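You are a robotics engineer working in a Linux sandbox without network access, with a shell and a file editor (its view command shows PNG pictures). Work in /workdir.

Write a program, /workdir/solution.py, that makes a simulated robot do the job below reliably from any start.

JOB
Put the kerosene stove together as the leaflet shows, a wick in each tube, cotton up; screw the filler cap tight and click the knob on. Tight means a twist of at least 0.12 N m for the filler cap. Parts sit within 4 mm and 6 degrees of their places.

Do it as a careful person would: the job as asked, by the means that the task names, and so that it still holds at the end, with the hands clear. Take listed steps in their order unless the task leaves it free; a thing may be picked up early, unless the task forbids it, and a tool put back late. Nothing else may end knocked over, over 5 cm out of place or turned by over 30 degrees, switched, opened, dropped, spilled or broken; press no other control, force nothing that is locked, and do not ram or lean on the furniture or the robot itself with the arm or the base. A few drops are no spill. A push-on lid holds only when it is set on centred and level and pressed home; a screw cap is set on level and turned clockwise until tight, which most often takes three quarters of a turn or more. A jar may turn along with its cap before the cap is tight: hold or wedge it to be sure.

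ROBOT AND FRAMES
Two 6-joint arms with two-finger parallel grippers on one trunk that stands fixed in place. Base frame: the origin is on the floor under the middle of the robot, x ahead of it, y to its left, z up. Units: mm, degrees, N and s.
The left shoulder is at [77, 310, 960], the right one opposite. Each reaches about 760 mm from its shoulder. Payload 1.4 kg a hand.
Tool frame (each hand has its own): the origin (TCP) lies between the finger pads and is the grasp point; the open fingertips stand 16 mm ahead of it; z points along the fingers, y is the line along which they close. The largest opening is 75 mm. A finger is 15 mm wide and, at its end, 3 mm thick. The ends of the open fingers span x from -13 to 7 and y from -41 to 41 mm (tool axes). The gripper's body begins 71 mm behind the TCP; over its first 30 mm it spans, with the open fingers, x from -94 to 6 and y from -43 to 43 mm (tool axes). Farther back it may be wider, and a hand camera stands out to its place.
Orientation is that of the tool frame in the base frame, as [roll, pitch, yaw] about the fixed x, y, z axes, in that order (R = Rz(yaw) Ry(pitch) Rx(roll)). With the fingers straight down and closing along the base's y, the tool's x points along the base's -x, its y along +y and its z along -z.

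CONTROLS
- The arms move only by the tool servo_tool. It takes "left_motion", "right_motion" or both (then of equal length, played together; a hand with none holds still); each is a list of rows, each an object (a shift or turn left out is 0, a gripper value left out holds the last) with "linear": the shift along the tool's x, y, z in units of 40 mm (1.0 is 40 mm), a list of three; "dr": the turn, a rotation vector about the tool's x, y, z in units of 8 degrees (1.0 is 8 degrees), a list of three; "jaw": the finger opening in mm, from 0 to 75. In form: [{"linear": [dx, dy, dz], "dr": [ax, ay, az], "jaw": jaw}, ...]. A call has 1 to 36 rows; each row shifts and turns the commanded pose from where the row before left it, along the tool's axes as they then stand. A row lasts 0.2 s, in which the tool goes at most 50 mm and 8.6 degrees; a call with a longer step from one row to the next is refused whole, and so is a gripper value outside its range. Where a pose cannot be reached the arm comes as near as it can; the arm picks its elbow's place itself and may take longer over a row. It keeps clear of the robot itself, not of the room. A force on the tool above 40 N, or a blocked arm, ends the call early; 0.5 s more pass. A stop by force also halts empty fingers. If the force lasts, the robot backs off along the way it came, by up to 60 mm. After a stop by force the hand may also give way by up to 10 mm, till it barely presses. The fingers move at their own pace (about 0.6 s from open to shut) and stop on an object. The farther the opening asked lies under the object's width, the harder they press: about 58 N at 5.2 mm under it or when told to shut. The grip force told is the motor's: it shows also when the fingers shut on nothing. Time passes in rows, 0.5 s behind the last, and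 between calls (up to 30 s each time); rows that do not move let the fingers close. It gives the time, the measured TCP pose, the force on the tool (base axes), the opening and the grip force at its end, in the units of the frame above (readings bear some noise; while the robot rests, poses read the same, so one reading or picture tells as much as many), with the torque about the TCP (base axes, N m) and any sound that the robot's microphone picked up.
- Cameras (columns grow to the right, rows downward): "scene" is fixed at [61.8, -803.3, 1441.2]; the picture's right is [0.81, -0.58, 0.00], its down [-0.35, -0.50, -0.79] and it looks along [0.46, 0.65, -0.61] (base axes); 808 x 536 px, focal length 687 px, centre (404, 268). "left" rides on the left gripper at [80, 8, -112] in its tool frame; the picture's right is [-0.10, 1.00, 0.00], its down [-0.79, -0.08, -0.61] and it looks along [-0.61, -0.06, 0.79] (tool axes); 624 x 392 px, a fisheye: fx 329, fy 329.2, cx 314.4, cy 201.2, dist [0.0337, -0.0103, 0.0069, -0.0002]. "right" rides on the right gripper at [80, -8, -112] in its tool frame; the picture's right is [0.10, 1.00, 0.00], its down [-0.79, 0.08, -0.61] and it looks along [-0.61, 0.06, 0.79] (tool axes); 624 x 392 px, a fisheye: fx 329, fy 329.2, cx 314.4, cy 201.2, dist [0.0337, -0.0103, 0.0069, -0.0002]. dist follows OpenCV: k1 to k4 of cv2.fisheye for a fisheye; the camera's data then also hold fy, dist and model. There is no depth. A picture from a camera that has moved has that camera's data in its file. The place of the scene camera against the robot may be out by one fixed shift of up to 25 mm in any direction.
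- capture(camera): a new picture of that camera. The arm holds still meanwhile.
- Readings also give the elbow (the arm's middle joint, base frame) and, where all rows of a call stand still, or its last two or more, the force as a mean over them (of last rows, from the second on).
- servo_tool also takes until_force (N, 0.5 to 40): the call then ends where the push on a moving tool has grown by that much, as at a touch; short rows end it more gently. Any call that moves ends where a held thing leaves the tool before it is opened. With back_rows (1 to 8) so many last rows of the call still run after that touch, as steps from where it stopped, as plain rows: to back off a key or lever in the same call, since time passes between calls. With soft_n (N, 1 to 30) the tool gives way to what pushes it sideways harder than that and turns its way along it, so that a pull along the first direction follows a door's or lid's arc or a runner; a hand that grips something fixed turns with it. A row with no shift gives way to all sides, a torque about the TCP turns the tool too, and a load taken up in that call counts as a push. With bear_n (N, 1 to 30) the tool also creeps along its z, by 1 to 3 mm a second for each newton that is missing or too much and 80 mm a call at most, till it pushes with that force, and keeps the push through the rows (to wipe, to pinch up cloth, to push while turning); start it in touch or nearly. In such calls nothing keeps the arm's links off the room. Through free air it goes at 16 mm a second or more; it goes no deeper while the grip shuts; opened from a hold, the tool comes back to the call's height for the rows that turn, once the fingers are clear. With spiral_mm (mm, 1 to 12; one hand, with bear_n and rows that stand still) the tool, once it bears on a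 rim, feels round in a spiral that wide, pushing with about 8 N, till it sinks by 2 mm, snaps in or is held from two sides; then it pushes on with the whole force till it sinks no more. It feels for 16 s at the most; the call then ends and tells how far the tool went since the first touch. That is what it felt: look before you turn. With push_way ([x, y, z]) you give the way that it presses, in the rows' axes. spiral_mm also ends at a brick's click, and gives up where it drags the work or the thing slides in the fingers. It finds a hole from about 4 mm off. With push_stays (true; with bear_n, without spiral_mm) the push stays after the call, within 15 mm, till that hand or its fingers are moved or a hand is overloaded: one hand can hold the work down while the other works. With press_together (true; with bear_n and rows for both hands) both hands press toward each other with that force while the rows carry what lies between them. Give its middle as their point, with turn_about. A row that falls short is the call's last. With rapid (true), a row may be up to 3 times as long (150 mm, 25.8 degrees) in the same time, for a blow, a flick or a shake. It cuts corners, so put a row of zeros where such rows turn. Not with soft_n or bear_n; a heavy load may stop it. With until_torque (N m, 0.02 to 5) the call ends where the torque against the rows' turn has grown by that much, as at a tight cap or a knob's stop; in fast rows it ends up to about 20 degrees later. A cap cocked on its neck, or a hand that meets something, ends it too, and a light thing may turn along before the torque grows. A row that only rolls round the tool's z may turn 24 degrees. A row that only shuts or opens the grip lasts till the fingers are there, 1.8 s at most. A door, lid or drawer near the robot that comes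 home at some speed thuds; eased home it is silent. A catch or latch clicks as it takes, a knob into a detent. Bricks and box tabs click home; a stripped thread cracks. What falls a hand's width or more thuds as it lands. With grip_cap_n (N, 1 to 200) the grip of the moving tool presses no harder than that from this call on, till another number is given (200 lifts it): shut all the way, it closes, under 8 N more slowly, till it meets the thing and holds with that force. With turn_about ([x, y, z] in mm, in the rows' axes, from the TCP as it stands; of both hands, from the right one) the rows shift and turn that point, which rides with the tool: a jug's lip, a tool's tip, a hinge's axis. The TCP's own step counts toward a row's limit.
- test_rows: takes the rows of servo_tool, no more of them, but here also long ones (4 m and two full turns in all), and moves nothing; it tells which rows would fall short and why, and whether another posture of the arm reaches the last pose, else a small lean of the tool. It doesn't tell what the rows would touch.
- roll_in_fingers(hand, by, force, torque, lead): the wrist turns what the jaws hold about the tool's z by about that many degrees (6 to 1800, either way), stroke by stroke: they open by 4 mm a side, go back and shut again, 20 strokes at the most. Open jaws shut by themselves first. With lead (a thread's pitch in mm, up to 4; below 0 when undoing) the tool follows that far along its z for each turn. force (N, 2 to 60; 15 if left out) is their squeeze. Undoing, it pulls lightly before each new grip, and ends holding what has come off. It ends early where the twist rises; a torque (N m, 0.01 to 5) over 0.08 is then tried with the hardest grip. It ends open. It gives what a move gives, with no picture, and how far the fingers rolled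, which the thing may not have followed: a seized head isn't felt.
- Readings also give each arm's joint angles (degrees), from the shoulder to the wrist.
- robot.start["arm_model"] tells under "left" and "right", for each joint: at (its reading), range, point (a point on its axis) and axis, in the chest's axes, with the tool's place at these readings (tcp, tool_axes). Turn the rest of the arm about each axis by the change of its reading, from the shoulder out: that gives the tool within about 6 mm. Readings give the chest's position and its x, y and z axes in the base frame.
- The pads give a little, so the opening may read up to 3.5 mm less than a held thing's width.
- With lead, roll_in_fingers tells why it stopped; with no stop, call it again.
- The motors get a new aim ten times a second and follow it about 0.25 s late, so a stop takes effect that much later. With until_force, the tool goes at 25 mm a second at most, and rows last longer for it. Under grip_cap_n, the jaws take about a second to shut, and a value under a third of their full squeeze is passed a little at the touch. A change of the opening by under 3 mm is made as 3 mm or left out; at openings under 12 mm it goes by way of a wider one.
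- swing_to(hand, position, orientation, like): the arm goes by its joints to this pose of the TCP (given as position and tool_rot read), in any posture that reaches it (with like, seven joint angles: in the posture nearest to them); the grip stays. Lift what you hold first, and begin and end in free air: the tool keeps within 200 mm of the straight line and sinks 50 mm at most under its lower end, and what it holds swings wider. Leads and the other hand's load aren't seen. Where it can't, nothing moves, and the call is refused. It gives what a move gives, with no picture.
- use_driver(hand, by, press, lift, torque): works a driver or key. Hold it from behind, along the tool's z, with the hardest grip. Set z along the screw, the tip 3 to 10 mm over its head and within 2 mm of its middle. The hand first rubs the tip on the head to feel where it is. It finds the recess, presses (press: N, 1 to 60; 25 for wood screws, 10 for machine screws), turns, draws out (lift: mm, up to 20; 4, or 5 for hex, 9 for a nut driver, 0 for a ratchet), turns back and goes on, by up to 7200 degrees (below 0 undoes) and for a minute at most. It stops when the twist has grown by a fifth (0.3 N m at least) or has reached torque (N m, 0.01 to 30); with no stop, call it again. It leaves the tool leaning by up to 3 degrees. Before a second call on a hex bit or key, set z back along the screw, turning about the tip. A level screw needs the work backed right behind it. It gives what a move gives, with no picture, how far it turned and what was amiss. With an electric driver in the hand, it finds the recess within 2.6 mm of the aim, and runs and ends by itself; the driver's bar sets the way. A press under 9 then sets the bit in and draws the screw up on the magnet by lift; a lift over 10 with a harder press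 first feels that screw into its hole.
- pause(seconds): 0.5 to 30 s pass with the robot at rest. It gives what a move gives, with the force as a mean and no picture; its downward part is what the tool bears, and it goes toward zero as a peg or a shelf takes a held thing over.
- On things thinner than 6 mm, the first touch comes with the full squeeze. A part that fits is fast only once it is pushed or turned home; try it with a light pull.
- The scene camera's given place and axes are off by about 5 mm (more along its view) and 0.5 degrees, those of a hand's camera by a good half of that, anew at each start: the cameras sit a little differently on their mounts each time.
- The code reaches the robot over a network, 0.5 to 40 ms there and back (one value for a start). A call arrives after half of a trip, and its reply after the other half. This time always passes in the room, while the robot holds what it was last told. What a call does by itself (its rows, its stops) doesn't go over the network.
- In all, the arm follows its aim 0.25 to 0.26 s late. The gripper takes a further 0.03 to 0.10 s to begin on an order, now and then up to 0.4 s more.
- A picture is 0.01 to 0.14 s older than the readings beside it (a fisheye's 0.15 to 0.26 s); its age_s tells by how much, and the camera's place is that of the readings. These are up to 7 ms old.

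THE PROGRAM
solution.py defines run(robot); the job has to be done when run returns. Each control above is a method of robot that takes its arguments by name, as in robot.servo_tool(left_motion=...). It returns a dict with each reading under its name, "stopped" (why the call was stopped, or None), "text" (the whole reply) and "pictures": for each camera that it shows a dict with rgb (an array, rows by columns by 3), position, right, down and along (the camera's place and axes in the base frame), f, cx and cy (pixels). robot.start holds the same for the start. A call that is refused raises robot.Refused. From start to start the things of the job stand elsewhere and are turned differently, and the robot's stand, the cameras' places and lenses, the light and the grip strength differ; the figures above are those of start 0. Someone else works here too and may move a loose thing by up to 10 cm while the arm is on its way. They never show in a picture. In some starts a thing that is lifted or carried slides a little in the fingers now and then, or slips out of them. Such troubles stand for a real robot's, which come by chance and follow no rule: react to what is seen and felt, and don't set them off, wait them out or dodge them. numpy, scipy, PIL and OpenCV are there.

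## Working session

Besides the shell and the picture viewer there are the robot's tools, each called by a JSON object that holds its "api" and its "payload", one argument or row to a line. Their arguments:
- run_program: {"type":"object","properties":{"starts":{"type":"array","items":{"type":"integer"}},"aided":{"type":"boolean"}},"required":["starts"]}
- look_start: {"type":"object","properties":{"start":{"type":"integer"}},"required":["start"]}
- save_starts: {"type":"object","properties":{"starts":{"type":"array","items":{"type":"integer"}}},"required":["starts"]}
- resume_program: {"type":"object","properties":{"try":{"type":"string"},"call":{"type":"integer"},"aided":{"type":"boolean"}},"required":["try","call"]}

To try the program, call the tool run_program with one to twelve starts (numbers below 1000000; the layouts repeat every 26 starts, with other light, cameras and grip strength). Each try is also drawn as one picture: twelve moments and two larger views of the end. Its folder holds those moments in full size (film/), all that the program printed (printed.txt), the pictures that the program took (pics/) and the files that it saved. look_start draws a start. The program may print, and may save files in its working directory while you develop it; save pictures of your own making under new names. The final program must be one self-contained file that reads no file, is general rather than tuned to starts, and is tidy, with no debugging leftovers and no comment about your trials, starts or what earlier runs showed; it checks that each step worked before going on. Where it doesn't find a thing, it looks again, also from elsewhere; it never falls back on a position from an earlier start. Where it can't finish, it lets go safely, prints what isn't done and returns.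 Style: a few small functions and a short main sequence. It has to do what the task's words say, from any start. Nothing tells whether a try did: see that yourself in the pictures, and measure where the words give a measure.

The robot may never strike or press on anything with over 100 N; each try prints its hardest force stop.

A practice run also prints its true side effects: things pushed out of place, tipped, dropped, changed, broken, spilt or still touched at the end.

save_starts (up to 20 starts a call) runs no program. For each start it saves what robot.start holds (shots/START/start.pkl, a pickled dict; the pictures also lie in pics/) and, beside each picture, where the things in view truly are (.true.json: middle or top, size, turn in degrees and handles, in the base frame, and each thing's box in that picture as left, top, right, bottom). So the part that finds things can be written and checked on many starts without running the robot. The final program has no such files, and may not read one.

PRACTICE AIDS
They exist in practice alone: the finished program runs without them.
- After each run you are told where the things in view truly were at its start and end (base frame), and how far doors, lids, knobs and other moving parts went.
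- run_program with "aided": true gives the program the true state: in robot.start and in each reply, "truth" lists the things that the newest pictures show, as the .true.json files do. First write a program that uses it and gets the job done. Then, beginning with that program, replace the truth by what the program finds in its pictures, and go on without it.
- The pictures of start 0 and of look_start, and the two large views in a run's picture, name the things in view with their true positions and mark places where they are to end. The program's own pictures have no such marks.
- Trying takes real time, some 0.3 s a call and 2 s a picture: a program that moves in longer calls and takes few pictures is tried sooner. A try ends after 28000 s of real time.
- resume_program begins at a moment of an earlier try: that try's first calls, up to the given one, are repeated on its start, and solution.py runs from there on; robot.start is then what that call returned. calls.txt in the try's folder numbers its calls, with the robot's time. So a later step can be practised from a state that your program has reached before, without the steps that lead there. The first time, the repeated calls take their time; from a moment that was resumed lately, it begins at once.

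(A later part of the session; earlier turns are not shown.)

```bash
cd /workdir; cat src/e_parts.py src/f_find.py
```

```text
# ---------------------------------------------------------------- parts

UPRIGHT = frame()
ROUND = spin(Z, np.arange(0, 360, 10))
HOVER = 40
PLAY = 10  # the fingers open this much wider than a part to leave it


def lying(shape):
    return frame((-shape.middle[2], 0, shape.rings[:, 2].max()), 90 * Y)


def flipped(shape):
    return frame(2 * shape.middle[2] * Z, 180 * X)


class Part(Thing):
    """A loose part: where it belongs, how it may lie about and how it is handled.

    Pads are the points (x, y, z, yaw, dislike) that it may be held at. Stages are the heights over
    its seat at which it is lined up; from the height of drop it is let go. If it stays higher than
    snag, it has caught on something. Spins leave it as it is."""

    def __init__(self, world, name, shape, seat, pads, width, weight, stages, rests=(UPRIGHT,), spins=ROUND,
                 base=None, drop=0, snag=5, force=200):
        super().__init__(world, shape)
        world.parts.append(self)
        self.name, self.seat, self.base, self.rests, self.spins = name, frame(seat), base or world.stove, rests, spins
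        self.weight, self.stages, self.drop, self.snag, self.force = weight, stages, drop, snag, force
        self.play, self.source, self.last = 16, None, None
        pads, leans = np.array(pads, float)[:, None], np.arange(-180, 180, 5)
        grips = spin(Z, pads[..., 3]) @ pointing(pads[..., :3], 0, leans)
        self.grips = (grips @ frame(np.outer((-PAD, -PAD - 3), Z))[:, None, None]).reshape(-1, 4, 4)
        self.dislike = grid((0, .5), pads[:, 0, 4], 0 * leans).sum(1)
        self.widths = np.full(len(self.grips), float(width))

    def allow_end_grips(self):
        ends = frame(self.shape.middle, np.outer((90, -90), X)) @ frame((-PAD - 3) * Z)
        self.grips, self.dislike = np.r_[self.grips, ends], np.r_[self.dislike, 1, 1]
        self.widths = np.r_[self.widths, [2 * self.shape.middle[2]] * 2]

    def choose(self, k):
        """Settles on a grip."""
        self.grip, self.width = self.grips[k], self.widths[k]

    def lodged(self):
        """Whether it sits on the stove or in a cup, where it cannot be shoved about."""
        return bool(self.carrier) or norm(self.middle()[:2] - CUPS, axis=1).min() < 8

    def at_seat(self):
        off = inv(self.base.place() @ self.seat) @ self.place()
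        shift = apply(off, self.shape.middle)[0] - self.shape.middle
        return norm(shift[:2]) < 4 and shift[2] < self.snag and tilt_of(off) < 6

    def lose(self):
        self.last = self.place()
        self.put(None)

    def keep_way_up(self):
        """A sleeve looks the same from both ends. It is taken to lie as it last did, or as toppled off the board."""
        way = off_board(self.middle())[1] if self.last is None else self.last[:3, 2]
        if self.shape in (INNER, OUTER, SHIELD) and tilt_of(self.pose) > 45 and self.pose[:3, 2] @ way < 0:
            self.pose = self.pose @ flipped(self.shape)

    def fits(self, opening):
        return max(SHUT, self.width - 3.5) < opening < self.width + 4


def stove_parts(world):
    """The parts in the leaflet's order."""
    cap = Part(world, 'filler cap', CAP, (*NECK, 90), [(0, 0, 12, 0, 0), (0, 0, 14, 0, 1.5), (-3, 0, 16, 0, 5)], 29, .3,
               (12,), (UPRIGHT, lying(CAP), flipped(CAP)), snag=3)
    knob = Part(world, 'knob', KNOB, (*PIN, 68), [(0, 0, z, 0, abs(z - 18) / 10) for z in (17, 21, 12)], 21.5, .1,
                (17,), (lying(KNOB), UPRIGHT, flipped(KNOB)))
    knob.allow_end_grips()
    pads = [(0, 0, 42, 0, 0), (5, 0, 40, 0, 4), (-5, 0, 40, 0, 4)]
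    wicks = [Part(world, f'wick {k + 1}', WICK, (*TUBES[tube], PAN_FLOOR), pads, 9, 0, (32,), (lying(WICK),),
                  drop=10, force=25) for k, tube in enumerate((0, 7, 1, 6, 2, 5, 3, 4))]
    inner = Part(world, 'inner sleeve', INNER, PAN_FLOOR * Z, [(0, 0, z, 0, (76 - z) / 26) for z in (76, 68, 50)],
                 58, 1, (56, 32), (UPRIGHT, lying(INNER)))
    spreader = Part(world, 'flame spreader', SPREADER, 80 * Z, [(0, 0, 26, 0, 0)], 12.6, .3, (13,), base=inner)
    outer = Part(world, 'outer sleeve', OUTER, PAN_FLOOR * Z, [(0, 51.5, 86, 0, 0)], 2.7, 1.5, (114, 56, 32))
    shield = Part(world, 'heat shield', SHIELD, PAN_FLOOR * Z, [(0, 68.5, 102, 0, 0)], 3.5, 2.5, (136, 40, 12))
    support = Part(world, 'pan support', SUPPORT, POST_SHOULDER * Z,
                   [(r, 0, 16, yaw, .3 * (r > 0)) for r in (-50, 50) for yaw in (30, 90)], 3.5, 3.3, (17,),
                   spins=ROUND[::12])
    return cap, knob, wicks, inner, spreader, outer, shield, support


# ---------------------------------------------------------------- finding things

CELL = 2
BALL = unit(np.random.default_rng(0).normal(size=(1000, 4)))[:, :3]
FIELD = np.arange(-300, 260, CELL), np.arange(-680, 620, CELL)


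def off_board(spots):
    """How far spots lie outside the board's edge, and the way out."""
    faces = BOARD.blocks[1][0]
    faces = faces[abs(faces[:, 2]) < .5]
    gaps = spots[..., :2] @ faces[:, :2].T + faces[:, 3]
    return gaps.max(-1), faces[gaps.argmax(-1), :3]


def sightings(picture, shape, rests):
    """Where a shape may be, best first: (score, spot, rest), from round edges and patches of its paint."""
    world, found = picture.camera.world, []
    view = {thing: inv(picture.camera.place()) @ thing.place() for thing in world.found((world.board, world.table))}
    coarse = grid(*[np.arange(1.5, n, 4) for n in picture.rgb.shape[:2]])[:, ::-1]
    free = np.isinf(cast(view, picture.rays(coarse))[0]).reshape(picture.rgb.shape[0] // 4, -1)
    free = cv2.resize(cv2.erode(np.float32(free), None), picture.rgb.shape[1::-1])
    own = np.max([likeness(picture.looks, paint) for paint in np.unique(shape.bands[:, 6]).astype(int)], 0)
    own = np.clip((own - np.max([likeness(picture.looks, paint) for paint in BACKGROUND], 0)) / 4, -.2, 1)
    layers = np.float32(np.dstack([picture.rgb, free, own]))
    radius, top = max(map(tuple, shape.rings[:, 2:]))
    u = np.arange(-(1.5 * radius // CELL), 1.5 * radius // CELL + 1) * CELL
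    offset = np.add.outer(u, 1j * u)
    ring, disc = np.exp(-.5 * ((abs(offset) - radius) / CELL) ** 2), abs(offset) < radius
    ring, disc = ring / ring.sum() * np.exp(2j * np.angle(offset)), 1.4 * disc / disc.sum() - .9 / disc.size
    for rest, floor in product(rests, (0, TABLE_TOP)):
        cells = grid(*FIELD, [floor + (top if tilt_of(rest) < 45 else rest[2, 3] / (1 + (tilt_of(rest) > 135)))])
        cells = cells.reshape(len(FIELD[0]), -1, 3)
        pixels = picture.project(apply(inv(picture.camera.place()), cells))
        flat = cv2.remap(layers, np.float32(pixels), None, cv2.INTER_LINEAR)
        seen = flat[..., 3] * picture.holds(pixels)
        along_x, along_y = np.gradient(flat[..., :3], axis=(0, 1))
        slope = along_x + 1j * along_y
        edge = seen * (slope ** 2).sum(2) / ((abs(slope) ** 2).sum(2) + 60)
        score = sum(cv2.filter2D(np.float32(image), -1, np.float32(kernel)) for image, kernel in
                    ((edge.real, ring.real), (edge.imag, ring.imag), (seen * flat[..., 4], disc)))
        outside = off_board(cells)[0]
        score *= (outside > 0) & (outside < 190) & (cells[..., 0] > TABLE_EDGE) if floor else (outside < radius)
        peaks = (score == cv2.dilate(score, np.ones((max(15, len(u) // 3 | 1),) * 2))) & (score > .2)
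        found += [(value, spot * (1, 1, 0), rest) for value, spot in zip(score[peaks], cells[peaks])]
    return sorted(found, key=lambda lead: -lead[0])


def resting(shape, spot, rest):
    """Poses at a spot: on the board, on the table, or tipped over the board's edge."""
    outside, way = off_board(spot)
    reach = shape.rings[:, 2].max()
    poses = [raised(frame(spot) @ rest, z) for z, fits in ((0, outside < 6), (TABLE_TOP, outside > reach - 8)) if fits]
    if -12 < outside < reach + 8 and tilt_of(rest) < 45:
        sine = -TABLE_TOP / max(reach + max(outside, 0) - 2, 22)
        foot = spot + (TABLE_TOP + reach * sine) * Z - way * sine * shape.middle[2]
        poses.append(frame(foot, np.cross(Z, way) * np.arcsin(sine) / RAD) @ rest)
    return poses


def patch(picture, thing, change=None):
    """The share of the thing that is in sight, and how well the picture has its paint there."""
    view = thing.world.view(picture.camera, change)
    pose = view.pop(thing)
    rays = unit(apply(pose, thing.shape.middle + thing.shape.radius * BALL))
    (depth, paint), (other, behind) = cast({thing: pose}, rays), cast(view, rays)
    pixels = picture.project(rays)
    shows, looks = (depth < other) & picture.holds(pixels), sample(picture.looks, pixels)
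    rival = np.maximum(likeness(looks, behind), likeness(looks[:, None], np.arange(len(PAINTS))).max(1) - 4.5)
    gain = np.clip((likeness(looks, paint) - rival) / 4, -1, 1)
    return shows.sum() / (np.isfinite(depth).sum() + 1), gain[shows].sum() / (shows.sum() + 5)


def score(picture, part):
    """How well the part shows in the picture near its pose, how much outline speaks for it, and the fitted pose."""
    contour = part.world.match(picture, [part])
    share, paint = patch(picture, part, contour.change)
    return (contour.quality + .3 * paint) * min(1, share / .6), (contour.found - .4).sum(), part.place(contour.change)


def unsure(part, pose, shift):
    """Spreads of a part that rests at about this pose."""
    tipped = 5 < tilt_of(pose) < 45
    return shift, shift, .5 + 2 * tipped, 5 * tipped, 5 * tipped, 10


def identify(picture, part, least):
    """Puts the part where the picture shows it best, or nowhere. Gives the score."""
    part.put(None)
    leads, fits = sightings(picture, part.shape, part.rests), []
    poses = [] if part.last is None else [part.last, part.base.place() @ part.seat]
    for rest in part.rests:
        yaws = range(0, 360, 30) if abs(tilt_of(rest) - 90) < 45 else range(0, 360 // len(part.spins), 20)
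        spots = [spot for _, spot, own in leads if own is rest]
        spots = [spot for k, spot in enumerate(spots) if all(norm(spot - other) > 8 for other in spots[:k])]
        for spot, yaw in product(spots[:2 + (len(yaws) == 1)], yaws):
            poses += resting(part.shape, spot, spin(Z, yaw) @ rest)
    for pose in poses:
        part.put(pose, unsure(part, pose, 3 + min(part.shape.radius, 40) / 4))
        value, proof, fit = score(picture, part)
        fits.append((value - .04 * (5 < tilt_of(pose) < 45), proof, fit))
    least = max([least] + [fit[0] - .08 for fit in fits])
    value, _, pose = max((fit for fit in fits if fit[0] > least), key=lambda fit: fit[1], default=(0, 0, None))
    part.put(pose, 0 if pose is None else unsure(part, pose, 2))
    return value


def turned_round(picture, part):
    """Whether a near picture shows the part end for end; if so, its pose is mended."""
    poses, proofs = (part.pose, part.pose @ flipped(part.shape)), []
    for pose in poses:
        part.put(pose, unsure(part, pose, 2))
        proofs.append(score(picture, part)[1])
    turned = bool(proofs[1] > proofs[0] + 3)
    part.put(poses[turned], unsure(part, poses[turned], 2))
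    return turned


def view(world, points, distance, along=0 * Z):
    """A picture of some points from well above the board, by the arm that is better placed for it."""
    views = [(*vantage(arm, points, distance, 30, along, floor=165, skip=arm.other().body), arm) for arm in world.arms]
    cost, pose, arm = min(views, key=lambda option: option[0])
    if np.isinf(cost):
        raise Trouble('no place to look from')
    arm.other().park()
    arm.jaw = OPEN
    arm.travel(pose)
    return arm.glance()


def confirm(world, part, leads, along):
    """Looks at the leads from nearer, the best first, until two views agree on where the part is."""
    for _, spot in sorted(leads, key=lambda lead: -lead[0])[:3]:
        value = identify(view(world, spot + part.shape.radius * BALL[:60] * (.8, .8, .3), 280, along), part, .5)
        if value and any(value + other > 1.25 and norm(at - part.middle()) < 18 for other, at in leads):
            return part.keep_way_up()
        part.put(None)


def survey(world, parts, spots, along):
    """Looks round each spot for the parts, then makes sure of each, looking along a given line."""
    leads = {part: [] for part in parts}
    for spot in spots:
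        picture = view(world, spot + grid((-120, -40, 40, 120), (-100, 0, 100), (10,)), 380)
        for part in parts:
            value = identify(picture, part, .45)
            leads[part] += [(value, part.middle())] if value else []
        for part in parts:
            part.put(None)
    for part in parts:
        confirm(world, part, leads[part], along)


def find(world, parts):
    """Looks for the parts: first near where they last were, then all over the board and beside it."""
    rounds = [[part.last[:3, 3] * (1, 1, 0)] for part in parts if part.last is not None] * 2
    rounds += [[(-80, y, 0) for y in (260, 20, -200, -420)], [(-40, y, 0) for y in (-520, -310, -100, 140, 380)]] * 2
    for k, spots in enumerate(rounds):
        parts = [part for part in parts if part.pose is None]
        if parts:
            survey(world, parts, spots, np.r_[polar(min(k, 1.5), 70 * k), 0])


def flanks(picture, poses):
    """How well a wick shows at each pose, by edges that no known thing accounts for, and by its darker tin end."""
    coarse = grid(*[np.arange(.5, n, 2) for n in picture.rgb.shape[:2]])[:, ::-1]
    paint = cast(picture.camera.world.view(picture.camera), picture.rays(coarse))[1]
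    bare = np.float32(paint == PAINT['board']).reshape(picture.rgb.shape[0] // 2, -1)
    bare, light = cv2.resize(cv2.erode(bare, None), picture.rgb.shape[1::-1]), picture.hue[..., 2]
    down, right = np.gradient(cv2.GaussianBlur(light, (0, 0), .8))
    edge = bare * (right + 1j * down) ** 2 / (right ** 2 + down ** 2 + .025 ** 2)
    layers = np.float32(np.dstack([edge.real, edge.imag, .15 * (1 - bare), cv2.blur(light, (5, 5))]))
    axis = apply(inv(picture.camera.place()) @ poses, np.outer(np.linspace(3, 49, 8), Z))
    pixels = picture.project(axis)
    across = unit(pixels[:, -1:] - pixels[:, :1])[..., ::-1] * (1, -1)
    step, (x, y) = 4.3 * picture.focal * across / norm(axis, axis=2, keepdims=True), np.moveaxis(across, 2, 0)
    match = np.stack([x * x - y * y, 2 * x * y, 1 + 0 * x], 2) * picture.holds(pixels)[..., None]
    sides = [(sample(layers, pixels + k * step)[..., :3] * match).sum(2) @ np.repeat((.16, .09), 4) for k in (1, -1)]
    contrast = sample(layers, pixels)[..., 3] @ np.repeat((-.25, .25), 4)
    return np.min(sides, 0) + .5 * np.max(sides, 0) + np.clip(contrast, -.2, .1)


def find_wick(world, wick):
    """Looks from three sides for a dropped wick: lying or standing on the board, or standing on a cup.

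    One that was lost over the stove is felt for in its tube."""
    spot = wick.last[:3, 3] * (1, 1, 0)
    if norm(spot) < 60:
        return wick.put(world.stove.place() @ wick.seat, 1)
    spots = spot + grid(*[np.arange(-130, 130, 2.5)] * 2, [0])
    spots = spots[off_board(spots)[0] < 0]
    rims = spots[norm(spots[:, None, :2] - CUPS, axis=2).min(1) < 11] + 14 * Z
    rests = np.r_[[UPRIGHT], spin(Z, np.arange(0, 360, 15)) @ lying(WICK)]
    poses = np.r_[frame(rims), (frame(spots)[:, None] @ rests).reshape(-1, 4, 4)]
    value = 0
    for angle in (-50, 0, 50):
        picture = view(world, spot + 90 * BALL[:60] * (1, 1, .2), 280, np.r_[polar(2, angle), 0])
        value += np.concatenate([flanks(picture, some) for some in batches(poses, 40000)]) / 3
    if value.max() > .45:
        wick.put(poses[value.argmax()], 1)


def stand_fits(picture):
    """Where the robot would stand if each green patch in the picture were the stove: (quality, pose)."""
    world, fits = picture.camera.world, []
    stand, leads = world.stand.pose, sightings(picture, STOVE, [UPRIGHT])
    world.stove.put(UPRIGHT, (1, 1, 0, 0, 0, .5))
    for _, spot, _ in leads[:6]:
        pose = frame(-spot) @ stand
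        for _ in range(2):
            world.stand.put(pose, (15, 15, 5, .2, .2, 2))
            contour = world.match(picture, world.landmarks)
            pose = world.stand.place(contour.change)
        fits.append((contour.quality, pose))
    world.stand.put(stand)
    world.stove.put(None)
    return fits


def find_stove(world):
    """Calibrates the cameras on the fingers, and learns from the stove where the robot stands."""
    for swing in (-20, -35, -5):
        fits = []
        for arm in sorted(world.arms, key=lambda arm: -abs(arm.reading[1, 3])):
            arm.travel(arm.pose_at((swing, -12, 2, 84, 0, 0)))
            picture = arm.look()
            world.see([picture], arm.fingers)
            fits += [(*fit, arm) for fit in stand_fits(picture) if fit[0] > .45]
        if fits:
            _, pose, arm = max(fits, key=lambda fit: fit[0])
            world.stand.put(pose, (8, 8, 3, .2, .2, 1))
            world.stove.put(UPRIGHT, (1, 1, 0, 0, 0, .5))
            return arm.glance(), arm.other().glance()
    raise Trouble('not found: stove')
```

```bash
cd /workdir; cat src/g_plan.py src/h_move.py src/i_main.py
```

```text
# ---------------------------------------------------------------- choosing postures

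ELBOW_ROOM = 190  # a part that lies farther from another is not in the way of a hand that takes it


def strain(arm, tools, rise, jaw, skip=(), easy=(), least=2):
    """How awkward it is to come straight down onto each of these tool poses; infinite if it can't be done."""
    joints = arm.joints_for(np.array([raised(tools, h) for h in np.linspace(0, rise, 4 if rise else 1)]))
    slack = arm.slack(joints).min(0)
    gap = np.where(slack > min(3, least + 1), FAR, least)
    for stage in joints:
        for k in batches(np.flatnonzero(gap > least), 100):
            gap[k] = np.minimum(gap[k], arm.clearance(stage[k], np.broadcast_to(jaw, len(gap))[k], None, skip, easy))
    posture = (((joints[0] - (0, 20, 0, 45, 0, 0)) / 110) ** 2).sum(-1)
    return np.where(gap > least, 12 / np.maximum(slack, 1) + 12 / np.maximum(gap, 1) + posture, np.inf)


def vantage(arm, points, distance, slant, along=0 * Z, rise=0, floor=0, skip=()):
    """The cost and the tool pose of a clear view of the points: from about so far and so far off the vertical,
    and along a given line if it can be."""
    world, mount, rng = arm.world, arm.camera.pose, arm.world.rng
    yaw, lean, below, far = rng.uniform((-130, -15, 12, .9), (130, 60, 30, 1.45), (700, 4)).T
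    sight = mount[:3, 3] + (far * distance)[:, None] * np.c_[-np.sin(below * RAD), 0 * below, np.cos(below * RAD)]
    tools = pointing(points.mean(0), yaw, lean) @ frame(-sight)
    cost = strain(arm, tools, rise, OPEN, skip, least=30) + ((lean + below - slant) / 20) ** 2 + 4 * far
    cost -= 4 * abs(unit((tools @ mount)[:, :3, 3] - points.mean(0)) @ along)
    cost[tools[:, 2, 3] < floor] = np.inf
    own, best = world.view(arm.camera), np.argsort(cost)[:30]
    for k in best[np.isfinite(cost[best])]:
        eye = inv(tools[k] @ mount)
        view = {thing: pose if thing in arm.body else eye @ arm.camera.place() @ pose
                for thing, pose in own.items() if thing not in skip}
        seen = apply(eye, points)
        framed = abs(seen[:, :2]) < seen[:, 2:] * (1.1, .62)
        cost[k] += 8 * np.mean(~framed.all(1) | (cast(view, unit(seen))[0] < norm(seen, axis=1) - 3))
    k = best[cost[best].argmin()]
    return cost[k], tools[k]


def hidden(part, places):
    """Whether something other than the arms stands between the part and each of these places."""
    world, rays = part.world, places - part.middle()
    view = {thing: frame(-part.middle()) @ thing.place() for thing in world.found([part, *world.moving()])}
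    return cast(view, unit(rays))[0] < norm(rays, axis=1)


def grip_costs(arm, part, pose, seated=False):
    """The cost of each of a part's grips under each of its spins, were it at this pose."""
    world, tools = arm.world, pose @ part.spins[:, None] @ part.grips
    lean, roll = np.arctan2(-tools[..., 2, 0], -tools[..., 2, 2]) / RAD, tools[..., 2, 1] / RAD
    cost, ok = np.full(lean.shape, np.inf), (abs(lean) < 66) & (abs(roll) < 25)
    jaw = np.broadcast_to(np.minimum(OPEN, part.widths + (PLAY if seated else part.play)), ok.shape)
    part.put(pose)
    cost[ok] = strain(arm, raised(tools[ok], part.drop * seated), part.stages[0] + 15 if seated else HOVER,
                      jaw[ok], arm.other().body, (part, world.board, world.table))
    if not seated:
        cost[ok] += 30 * hidden(part, (tools[ok] @ arm.camera.pose)[:, :3, 3] - 15 * Z)
    return cost + ((lean - 10) / 30) ** 2 + (roll / 10) ** 2 + part.dislike


def seat_costs(arm, part, seats):
    """How awkward it is to bring the part, as it now sits in the hand, to each of these poses on its base."""
    tools = raised(part.base.place() @ seats @ inv(part.pose), part.drop)
    return strain(arm, tools, part.stages[0] + 15 - part.drop, part.width + PLAY, arm.other().body, least=-1)


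def way_stations(world, part, rest, blocked):
    """Poses, chosen by chance, in which the part could rest on free patches of the board, away from a blocked part."""
    spots, turns = world.rng.normal((-140, -150, 0), (65, 150, 0), (300, 3)), world.rng.uniform(0, 360, (300, 1)) * Z
    apart = not blocked or norm(spots - blocked.middle(), axis=1) > ELBOW_ROOM
    poses = (frame(spots, turns) @ rest)[(off_board(spots)[0] < -part.shape.radius) & apart]
    skip = [part, world.board, world.table, *world.moving()]
    gaps = world.clearance(apply(poses[:, None], bunches(part.shape.skin(8))), 0, skip)
    return [poses[k] for k in np.argsort(-gaps)[:5] if gaps[k] > 15]


def plan(world, part, blocked=None):
    """The next move of a part toward its seat: the arm, the part's poses at both ends, and whether it is the last.

    Where no grip serves at both ends, or where the part only has to make room for a blocked one,
    the way leads over other resting poses on the board."""
    start = part.place()
    for part.play in (16, 8):
        poses, options = [start, part.base.place() @ part.seat], []
        for patience in range(22, 100, 7):
            options += [[grip_costs(arm, part, pose, k == 1) for arm in world.arms]
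                        for k, pose in enumerate(poses) if k >= len(options)]
            costs = np.min(options, 2)
            moves = (costs[:, None] + costs).reshape(len(poses), len(poses), -1)
            moves[1, 0] += np.inf if blocked else 0
            total, before = dijkstra(moves.min(2) + 6, indices=1, return_predecessors=True)
            if total[0] < patience:
                to = before[0]
                k, g = np.unravel_index(moves[0, to].argmin(), costs.shape[1:])
                part.choose(g)
                return world.arms[k], *(poses[i] @ part.spins[options[i][k][:, g].argmin()] for i in (0, to)), to == 1
            for rest in part.rests[:2] if np.isfinite(costs[0]).any() else ():
                poses += way_stations(world, part, rest, blocked)
    part.put(start, 1)


def neighbour(world, part):
    """The loose part that lies nearest to this one, if any is near enough to be in the way."""
    away = {other: norm(other.middle() - part.middle()) for other in world.parts
            if other is not part and {other, other.base} <= {*world.found()} and not other.lodged()}
    return min((other for other in away if away[other] < ELBOW_ROOM),
               key=lambda other: away[other] - other.shape.radius, default=None)


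def plan_strokes(world, part):
    """The arm and the angle for the longest easy clockwise strokes round a part."""
    pose = part.place()
    costs = np.array([grip_costs(arm, part, pose) for arm in world.arms])
    arcs = np.maximum.accumulate([np.roll(costs, steps, 1) for steps in range(13)])[2:]
    arcs += 40 / np.arange(2, 13)[:, None, None, None]
    steps, k, first, g = np.unravel_index(arcs.argmin(), arcs.shape)
    part.put(inv(part.base.place()) @ pose @ part.spins[first], (.5, .5, 2, 1, 1, 0), part.base)
    if np.isinf(arcs.min()):
        raise Trouble(f'no room to turn the {part.name}')
    part.choose(g)
    return world.arms[k], 10 * (steps + 2)


# ---------------------------------------------------------------- moving parts

SLIP = 3, .3, 3, 1, 6, 1  # spreads of a slide in the fingers
FREE = 1, 0, 1, 0, 1, 0  # the shifts and turns of a part that the closing fingers leave as they are


def approach(arm, part):
    """Brings the open fingers round the part, making sure on the way that it is still there."""
    world, was, loose = arm.world, part.middle(), not part.lodged()
    arm.other().park()
    arm.jaw = min(OPEN, part.width + part.play)
    arm.travel(raised(part.place() @ part.grip, HOVER))
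    for height in (12, 0, 0):
        picture = arm.glance()
        if height and part.shape is KNOB and turned_round(picture, part):
            raise Trouble('the knob lies the other way round')
        part.loosen((abs(tilt_of(part.place()) - 90) < 30) * np.array((1, 1, 0, 0, 0, 1)))
        quality, = world.see([picture], [part], unsure(part, part.place(), 8 if loose else 3))
        share, paint = patch(picture, part)
        if loose and (share > .4 and quality + .3 * max(0, paint) < .3 or norm(part.middle() - was) > 12):
            leave(arm, part, f'the {part.name} is not where it was')
        goal = raised(part.place() @ part.grip, height)
        if norm((arm.place() - goal)[:3, 3]) > 1.5:
            arm.slide(goal)
            arm.settle(goal, 1.2)


def leave(arm, part, why):
    """Draws the open hand straight up off a part that has to be looked for again."""
    rise = (part.place() @ part.grip)[2, 3] + HOVER - arm.place()[2, 3]
    part.lose()
    arm.grip(min(OPEN, part.width + part.play))
    arm.slide(raised(arm.place(), rise))
    raise Trouble(why)


def pick(arm, part):
    approach(arm, part)
    miss, doubt = untwist(inv(arm.place()) @ part.place() @ part.grip) * FREE, part.doubt(arm) * FREE
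    arm.grip(0, part.force)
    if not part.fits(arm.width):
        leave(arm, part, f'the grip on the {part.name} failed')
    arm.load, part.source, arm.world.clicked = part, part.place(), False
    part.put(twist(miss) @ inv(part.grip), np.maximum(doubt, (.7, .3, .7, .7, 1.5, .7)), arm)
    arm.slide(raised(arm.place(), HOVER))
    if not part.fits(arm.width):
        arm.slide(raised(arm.place(), -HOVER), 5)
        let_go(arm, part.source)
        part.lose()
        raise Trouble(f'the {part.name} slips in the fingers')
    examine([arm], part)


def examine(eyes, part):
    """Looks how the part sits in the hand."""
    world, pictures = part.world, [eye.glance() for eye in eyes]
    part.loosen(np.divide(SLIP, 8) * (len(eyes) - 1))
    if part.base is not world.stove:
        world.see(pictures, [part.base])
    world.see(pictures, [part], SLIP)


def onlookers(arm, part, goal):
    """Brings the other hand's camera to where it sees the part go in. Gives the arms that can look."""
    reach = part.shape.rings[:, 2].max()
    rings = np.array([part.place(), raised(goal, part.stages[-1])])[:, None] @ ROUND[::3]
    points = apply(rings, np.array([(reach + 2, 0, 0), (reach + 2, 0, 12)])).reshape(-1, 3)
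    for distance in (280, 280, 400):
        cost, pose = vantage(arm.other(), points, distance + reach / 2, 60, arm.place()[:3, 1], part.stages[0] + 15)
        if np.isfinite(cost):
            arm.other().jaw = OPEN
            arm.other().travel(pose)
            return [arm.other(), arm]
    return [arm]


def line_up(eyes, part, aim, within):
    """Brings the held part to the pose that aim() gives, till the pictures show it there."""
    part.carrier.slide(aim() @ inv(part.pose))
    for _ in range(4):
        part.carrier.settle(aim() @ inv(part.pose), .6)
        examine(eyes, part)
        miss = norm((part.place() - aim())[:2, 3])
        if miss < within:
            break
    if miss > within + 3:
        raise Trouble(f'the {part.name} cannot be lined up')


def insert(arm, part):
    """Lines the part up over its seat, stage by stage, and lowers it; where it catches, tries again."""
    top, seats = part.stages[0] + 15, part.seat @ part.spins
    seat = seats[seat_costs(arm, part, seats).argmin()]

    def aim(height):
        if not part.fits(arm.width) or np.isinf(seat_costs(arm, part, seat[None])):
            raise Trouble(f'the {part.name} sits badly in the hand')
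        return raised(part.base.place() @ seat, height)

    def rise():
        return (part.place() - part.base.place() @ seat)[2, 3]
    arm.travel(aim(top) @ inv(part.pose))
    try:
        eyes = onlookers(arm, part, aim(0))
        examine(eyes, part)
        for attempt in range(5):
            for height in part.stages[-1 if attempt else 0:]:
                line_up(eyes, part, partial(aim, height), .9 if height == part.stages[-1] else 2)
            aside = np.r_[arm.world.rng.normal(0, 1.2, 2), 0] * (attempt > 1)
            arm.slide(frame(aside) @ aim(part.drop - 3) @ inv(part.pose), 4)
            examine(eyes, part)
            if rise() < part.drop + part.snag:
                if not part.drop and norm((part.place() - aim(0))[:2, 3]) > 1.2:
                    line_up(eyes, part, partial(aim, .5), .8)
                return eyes
            part.loosen(SLIP)
        raise Trouble(f'the {part.name} does not go in')
    except Trouble:
        arm.slide(raised(arm.place(), top - rise()))
        raise


def let_go(arm, pose, spreads=0, carrier=None):
    """Leaves the load's weight to what it rests on, at this pose; then opens the hand and lifts it off."""
    part, arm.load = arm.load, None
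    part.put(pose, spreads, carrier)
    arm.send(arm.joints)
    arm.grip(min(OPEN, part.width + PLAY))
    arm.slide(raised(arm.place(), HOVER))


def set_down(arm, part, goal):
    """Rests the part on the board, to be taken again in another grip."""
    arm.travel(raised(goal, HOVER) @ inv(part.pose))
    examine([arm], part)
    line_up([arm], part, partial(raised, goal, 19), 1)
    arm.slide(raised(goal, -1) @ inv(part.pose), 3)
    arm.settle(raised(goal, -1) @ inv(part.pose), 2)
    let_go(arm, goal, unsure(part, goal, 2))


def put_back(arm, part):
    """Sets the load down as it was or, if it has slid so that this is out of reach, with the hand as it was."""
    if arm.slack(arm.joints_for(raised(part.source @ inv(part.pose), (0, HOVER)))).min() > -2:
        return set_down(arm, part, part.source)
    set_down(arm, part, part.source @ part.grip @ part.pose)
    part.lose()


def seated(eyes, part):
    """Whether the pictures show the part in its place."""
    quality = max(part.world.see([eye.glance() for eye in eyes], [part], (3, 3, 8, 3, 3, 0)))
    return quality > .35 and part.at_seat()


def move(world, part):
    """Moves a part one step toward its seat or, if no hand can get at it, its neighbour out of the way."""
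    for lost in world.parts:
        if lost.pose is None and (lost is part or lost.last is not None):
            find_wick(world, lost) if lost.shape is WICK else find(world, [lost])
    if part.pose is None:
        raise Trouble(f'the {part.name} is not to be seen')
    if part.shape in (CAP, KNOB) and part.at_seat():  # these may have caught already, and would lift the stove
        return part.put(inv(part.base.place()) @ part.place(), 1, part.base)
    wanted, step = part, plan(world, part)
    if not step:
        part = neighbour(world, wanted)
        step = part and plan(world, part, wanted)
    if not step:
        if not wanted.lodged():
            wanted.lose()
        raise Trouble(f'no grip for the {wanted.name}')
    arm, pose, goal, final = step
    part.put(pose, unsure(part, pose, 2))
    pick(arm, part)
    if not final:
        return set_down(arm, part, goal)
    eyes = insert(arm, part)
    let_go(arm, part.seat, 1, part.base)
    done = seated(eyes, part)
    arm.other().park()
    if not done:
        part.put(part.place(), 2)
        raise Trouble(f'the {part.name} is not in its place')


def retreat(world):
    """Puts back what a hand still holds, opens both hands and parks them, the last to come first."""
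    for arm in (world.mover, world.mover.other()):
        part = arm.load
        arm.send([], rest=4)
        if part and arm.width > SHUT:
            put_back(arm, part)
        elif part:
            arm.load = None
            part.lose()
        arm.grip(min(OPEN, arm.width + PLAY))
        arm.park()


# ---------------------------------------------------------------- the job

ATTEMPTS = 12


def tighten(world, cap):
    """Runs the cap down in a grip that slips before the stove turns, then pulls it tight in a hard one."""
    arm, angle = plan_strokes(world, cap)
    approach(arm, cap)
    yaw, snug = untwist(cap.pose)[5], False

    def tool(turned):
        return world.stove.place() @ frame((*NECK, height), np.multiply.outer(yaw - turned, Z)) @ cap.grip
    for _ in range(1800 // angle):
        height = np.clip(cap.place()[2, 3] - .5, NECK_SHOULDER, cap.seat[2, 3])
        force, step, stroke, limit = (200, 1, 20, .32) if snug else (22, 40, angle, .15)
        arm.settle(tool(0), 1)
        arm.grip(0, force)
        if not cap.fits(arm.width):
            leave(arm, cap, 'the filler cap is not on the neck')
        for turned in np.array_split(np.linspace(0, stroke, stroke // min(step, 6) + 1)[1:], -(-stroke // step)):
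            arm.glide(arm.joints_for(tool(turned)), push=2)
            resists = arm.reply[arm.side + '_wrist_torque'][2] > limit
            if resists:
                arm.send(arm.joints)
                break
        arm.grip(cap.width + PLAY)
        cap.loosen((.3, .3, 1, .3, .3, 0))
        world.see([arm.glance()], [cap])
        if snug and resists:
            break
        snug = resists
        arm.glide(arm.joints_for(tool(np.linspace(turned[-1], 0, stroke // 7 + 2))))
    arm.slide(raised(arm.place(), HOVER))
    if not (snug and resists and cap.pose[2, 3] < NECK_SHOULDER + 3):
        raise Trouble('the filler cap is not tight')


def press(world, knob):
    """Pushes the knob down with the shut fingertips, harder and harder, until it snaps on."""
    leans = np.arange(10, 41, 5)
    tips = ROUND[:, None] @ pointing(knob.shape.rings[-1, 3] * Z, 0, leans) @ frame((-6, 0, -16))
    costs = np.array([strain(arm, knob.place() @ tips.reshape(-1, 4, 4), HOVER, 40, [*arm.other().body, knob])
                      for arm in world.arms]).reshape(2, -1, len(leans)) + ((leans - 10) / 10) ** 2
    k, *best = np.unravel_index(costs.argmin(), costs.shape)
    arm, tip = world.arms[k], knob.seat @ tips[tuple(best)]
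    arm.other().park()
    arm.jaw = 40
    arm.travel(raised(world.stove.place() @ tip, HOVER))
    arm.glance()
    arm.slide(raised(world.stove.place() @ tip, 10))
    arm.glance()
    arm.grip(0)
    arm.settle(raised(world.stove.place() @ tip, 10))
    arm.slide(world.stove.place() @ tip, 3)
    for force in range(4, 36, 4):
        arm.glide(arm.joints_for(world.stove.place() @ tip[None]), push=force)
        if world.clicked:
            break
    arm.glide(np.array([arm.joints] * 4), push=np.linspace(force, 0, 5)[1:])
    arm.slide(raised(arm.place(), HOVER))
    arm.grip(40)
    if not world.clicked:
        if not seated([arm], knob):
            knob.lose()
        raise Trouble('the knob has not clicked on')


def install(world, part, finish=None):
    """Brings a part to its seat and finishes it there; after trouble, starts over from where it is."""
    for attempt in range(ATTEMPTS):
        try:
            if attempt:
                retreat(world)
            for _ in range(5):
                if part.carrier is not part.base:
                    move(world, part)
            if part.carrier is part.base:
                return finish and finish(world, part)
        except Trouble as trouble:
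            print(f'{trouble}; trying again')
            part.dislike += world.rng.uniform(0, 2, len(part.dislike))
    raise Trouble(f'gave up on the {part.name}')


def run(robot):
    world = World()
    world.stand.put(frame((-450, 0, -752)))
    world.arms = [Arm(robot, world, side) for side in ('left', 'right')]
    cap, knob, wicks, inner, spreader, outer, shield, support = stove_parts(world)
    to_do = [cap, knob, *wicks, inner, spreader, outer, shield, support]
    try:
        find_stove(world)
        for wick, cup in zip(wicks, CUPS):
            wick.put(frame((*cup, 0)), .3)
        find(world, [shield, support, knob, cap, outer, inner, spreader])
        while to_do:
            install(world, to_do[0], {cap: tighten, knob: press}.get(to_do[0]))
            to_do.pop(0)
    except (Trouble, robot.Refused) as trouble:
        print(f'{trouble}. Not done: ' + ', '.join(part.name for part in to_do))
    for _ in range(3):
        try:
            return retreat(world)
        except (Trouble, robot.Refused) as trouble:
            print(f'The hands are not clear: {trouble}')
```

```bash
cd /workdir; cat /tmp/bash_jobs.1000/a370e9e70fa7/rc; tail -n 3 f1.txt f2.txt | cut -c1-220; cat mk.sh lg.sh fin.sh
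```

```text
==> f1.txt <==
16: filler:r(171,18)(70,45)[9s] turn:l(-20,5)100z12 knob:l(-136,4)(-99,5)*[-193.  -96.][41s] knob:r(81,-25)(80,65)[8s] | 76s 64 calls
18: filler:l(-23,60)(-60,60)[20s] turn:r(90,45)120z12 knob:r(-17,49)(-80,-40)[4s] | 35s 52 calls
20: filler:l(-48,15)(-40,15)[13s] turn:r(90,45)120z12 knob:r(147,-29)(70,60)[5s] | 31s 51 calls

==> f2.txt <==
19: filler:r(70,5)(-20,5)[10s] turn:l(-20,5)100z12 knob:r(84,24)(-80,-65)[6s] | 33s 55 calls
21: filler:r(-65,15)(-20,15)[7s] turn:r(80,45)120z12 knob:r(-31,44)(-90,-45)[4s] | 22s 51 calls
23: filler:r(56,15)(-20,15)[7s] turn:r(80,45)120z12 knob:r(127,-34)(60,55)[5s] | 23s 52 calls
#!/bin/sh
# ./mk.sh            -> final solution.py ;  ./mk.sh extra.py ... -> core + extras
cd /workdir; cat src/[a-z]_*.py > core.py; cat core.py "$@" > solution.py; python3 -c "import ast;ast.parse(open('solution.py').read())"
#!/bin/sh
d=${1:-$(ls -d runs/* | tail -1)}; sed -E 's/np.float64//g; s/array//g; s/  */ /g; s/\[ /[/g; s/ \]/]/g; s/-0\. /0 /g; s/\.([] ])/\1/g' $d/log.txt | cut -c1-250
#!/bin/sh
# retries, end state and true sleeve offsets of runs
for d in "$@"; do echo "== ${d#runs/} $(./lg.sh $d | tail -1)"; ./lg.sh $d | grep 'PRINT\|Error' | cut -c1-150
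./lg.sh $d | awk '/^> seated/{n=$4} /^ p[0-9]+/{last=$0} /^< seated/&&n~/inner|flame|outer|heat|pan/{k=split(last,a,"at "); gsub(/[][]|true/," ",a[k]); split(a[k],v," "); printf "%s(%.1f,%.1f) ", n, v[1]+v[4], v[2]+v[5]} END{print ""}'; done
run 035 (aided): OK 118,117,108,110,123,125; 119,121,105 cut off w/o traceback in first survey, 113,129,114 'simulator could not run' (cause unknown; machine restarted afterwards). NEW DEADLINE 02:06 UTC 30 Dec
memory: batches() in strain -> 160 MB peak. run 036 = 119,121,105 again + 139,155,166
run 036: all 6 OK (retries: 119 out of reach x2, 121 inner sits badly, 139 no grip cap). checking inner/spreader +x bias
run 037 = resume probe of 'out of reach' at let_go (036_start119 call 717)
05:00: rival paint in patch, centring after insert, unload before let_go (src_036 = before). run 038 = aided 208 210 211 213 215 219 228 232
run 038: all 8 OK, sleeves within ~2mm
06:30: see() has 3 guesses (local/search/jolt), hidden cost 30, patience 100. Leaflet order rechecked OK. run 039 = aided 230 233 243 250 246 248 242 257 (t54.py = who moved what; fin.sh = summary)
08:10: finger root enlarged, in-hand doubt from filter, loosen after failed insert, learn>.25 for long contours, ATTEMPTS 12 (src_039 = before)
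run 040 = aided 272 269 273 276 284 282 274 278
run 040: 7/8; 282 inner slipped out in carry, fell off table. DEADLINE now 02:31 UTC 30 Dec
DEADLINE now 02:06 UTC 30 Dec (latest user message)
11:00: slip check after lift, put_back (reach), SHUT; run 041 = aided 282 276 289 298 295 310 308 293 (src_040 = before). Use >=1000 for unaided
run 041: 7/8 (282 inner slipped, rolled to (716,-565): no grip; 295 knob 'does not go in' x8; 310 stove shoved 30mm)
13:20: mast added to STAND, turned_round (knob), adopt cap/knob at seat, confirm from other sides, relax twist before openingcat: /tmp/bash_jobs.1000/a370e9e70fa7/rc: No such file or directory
```

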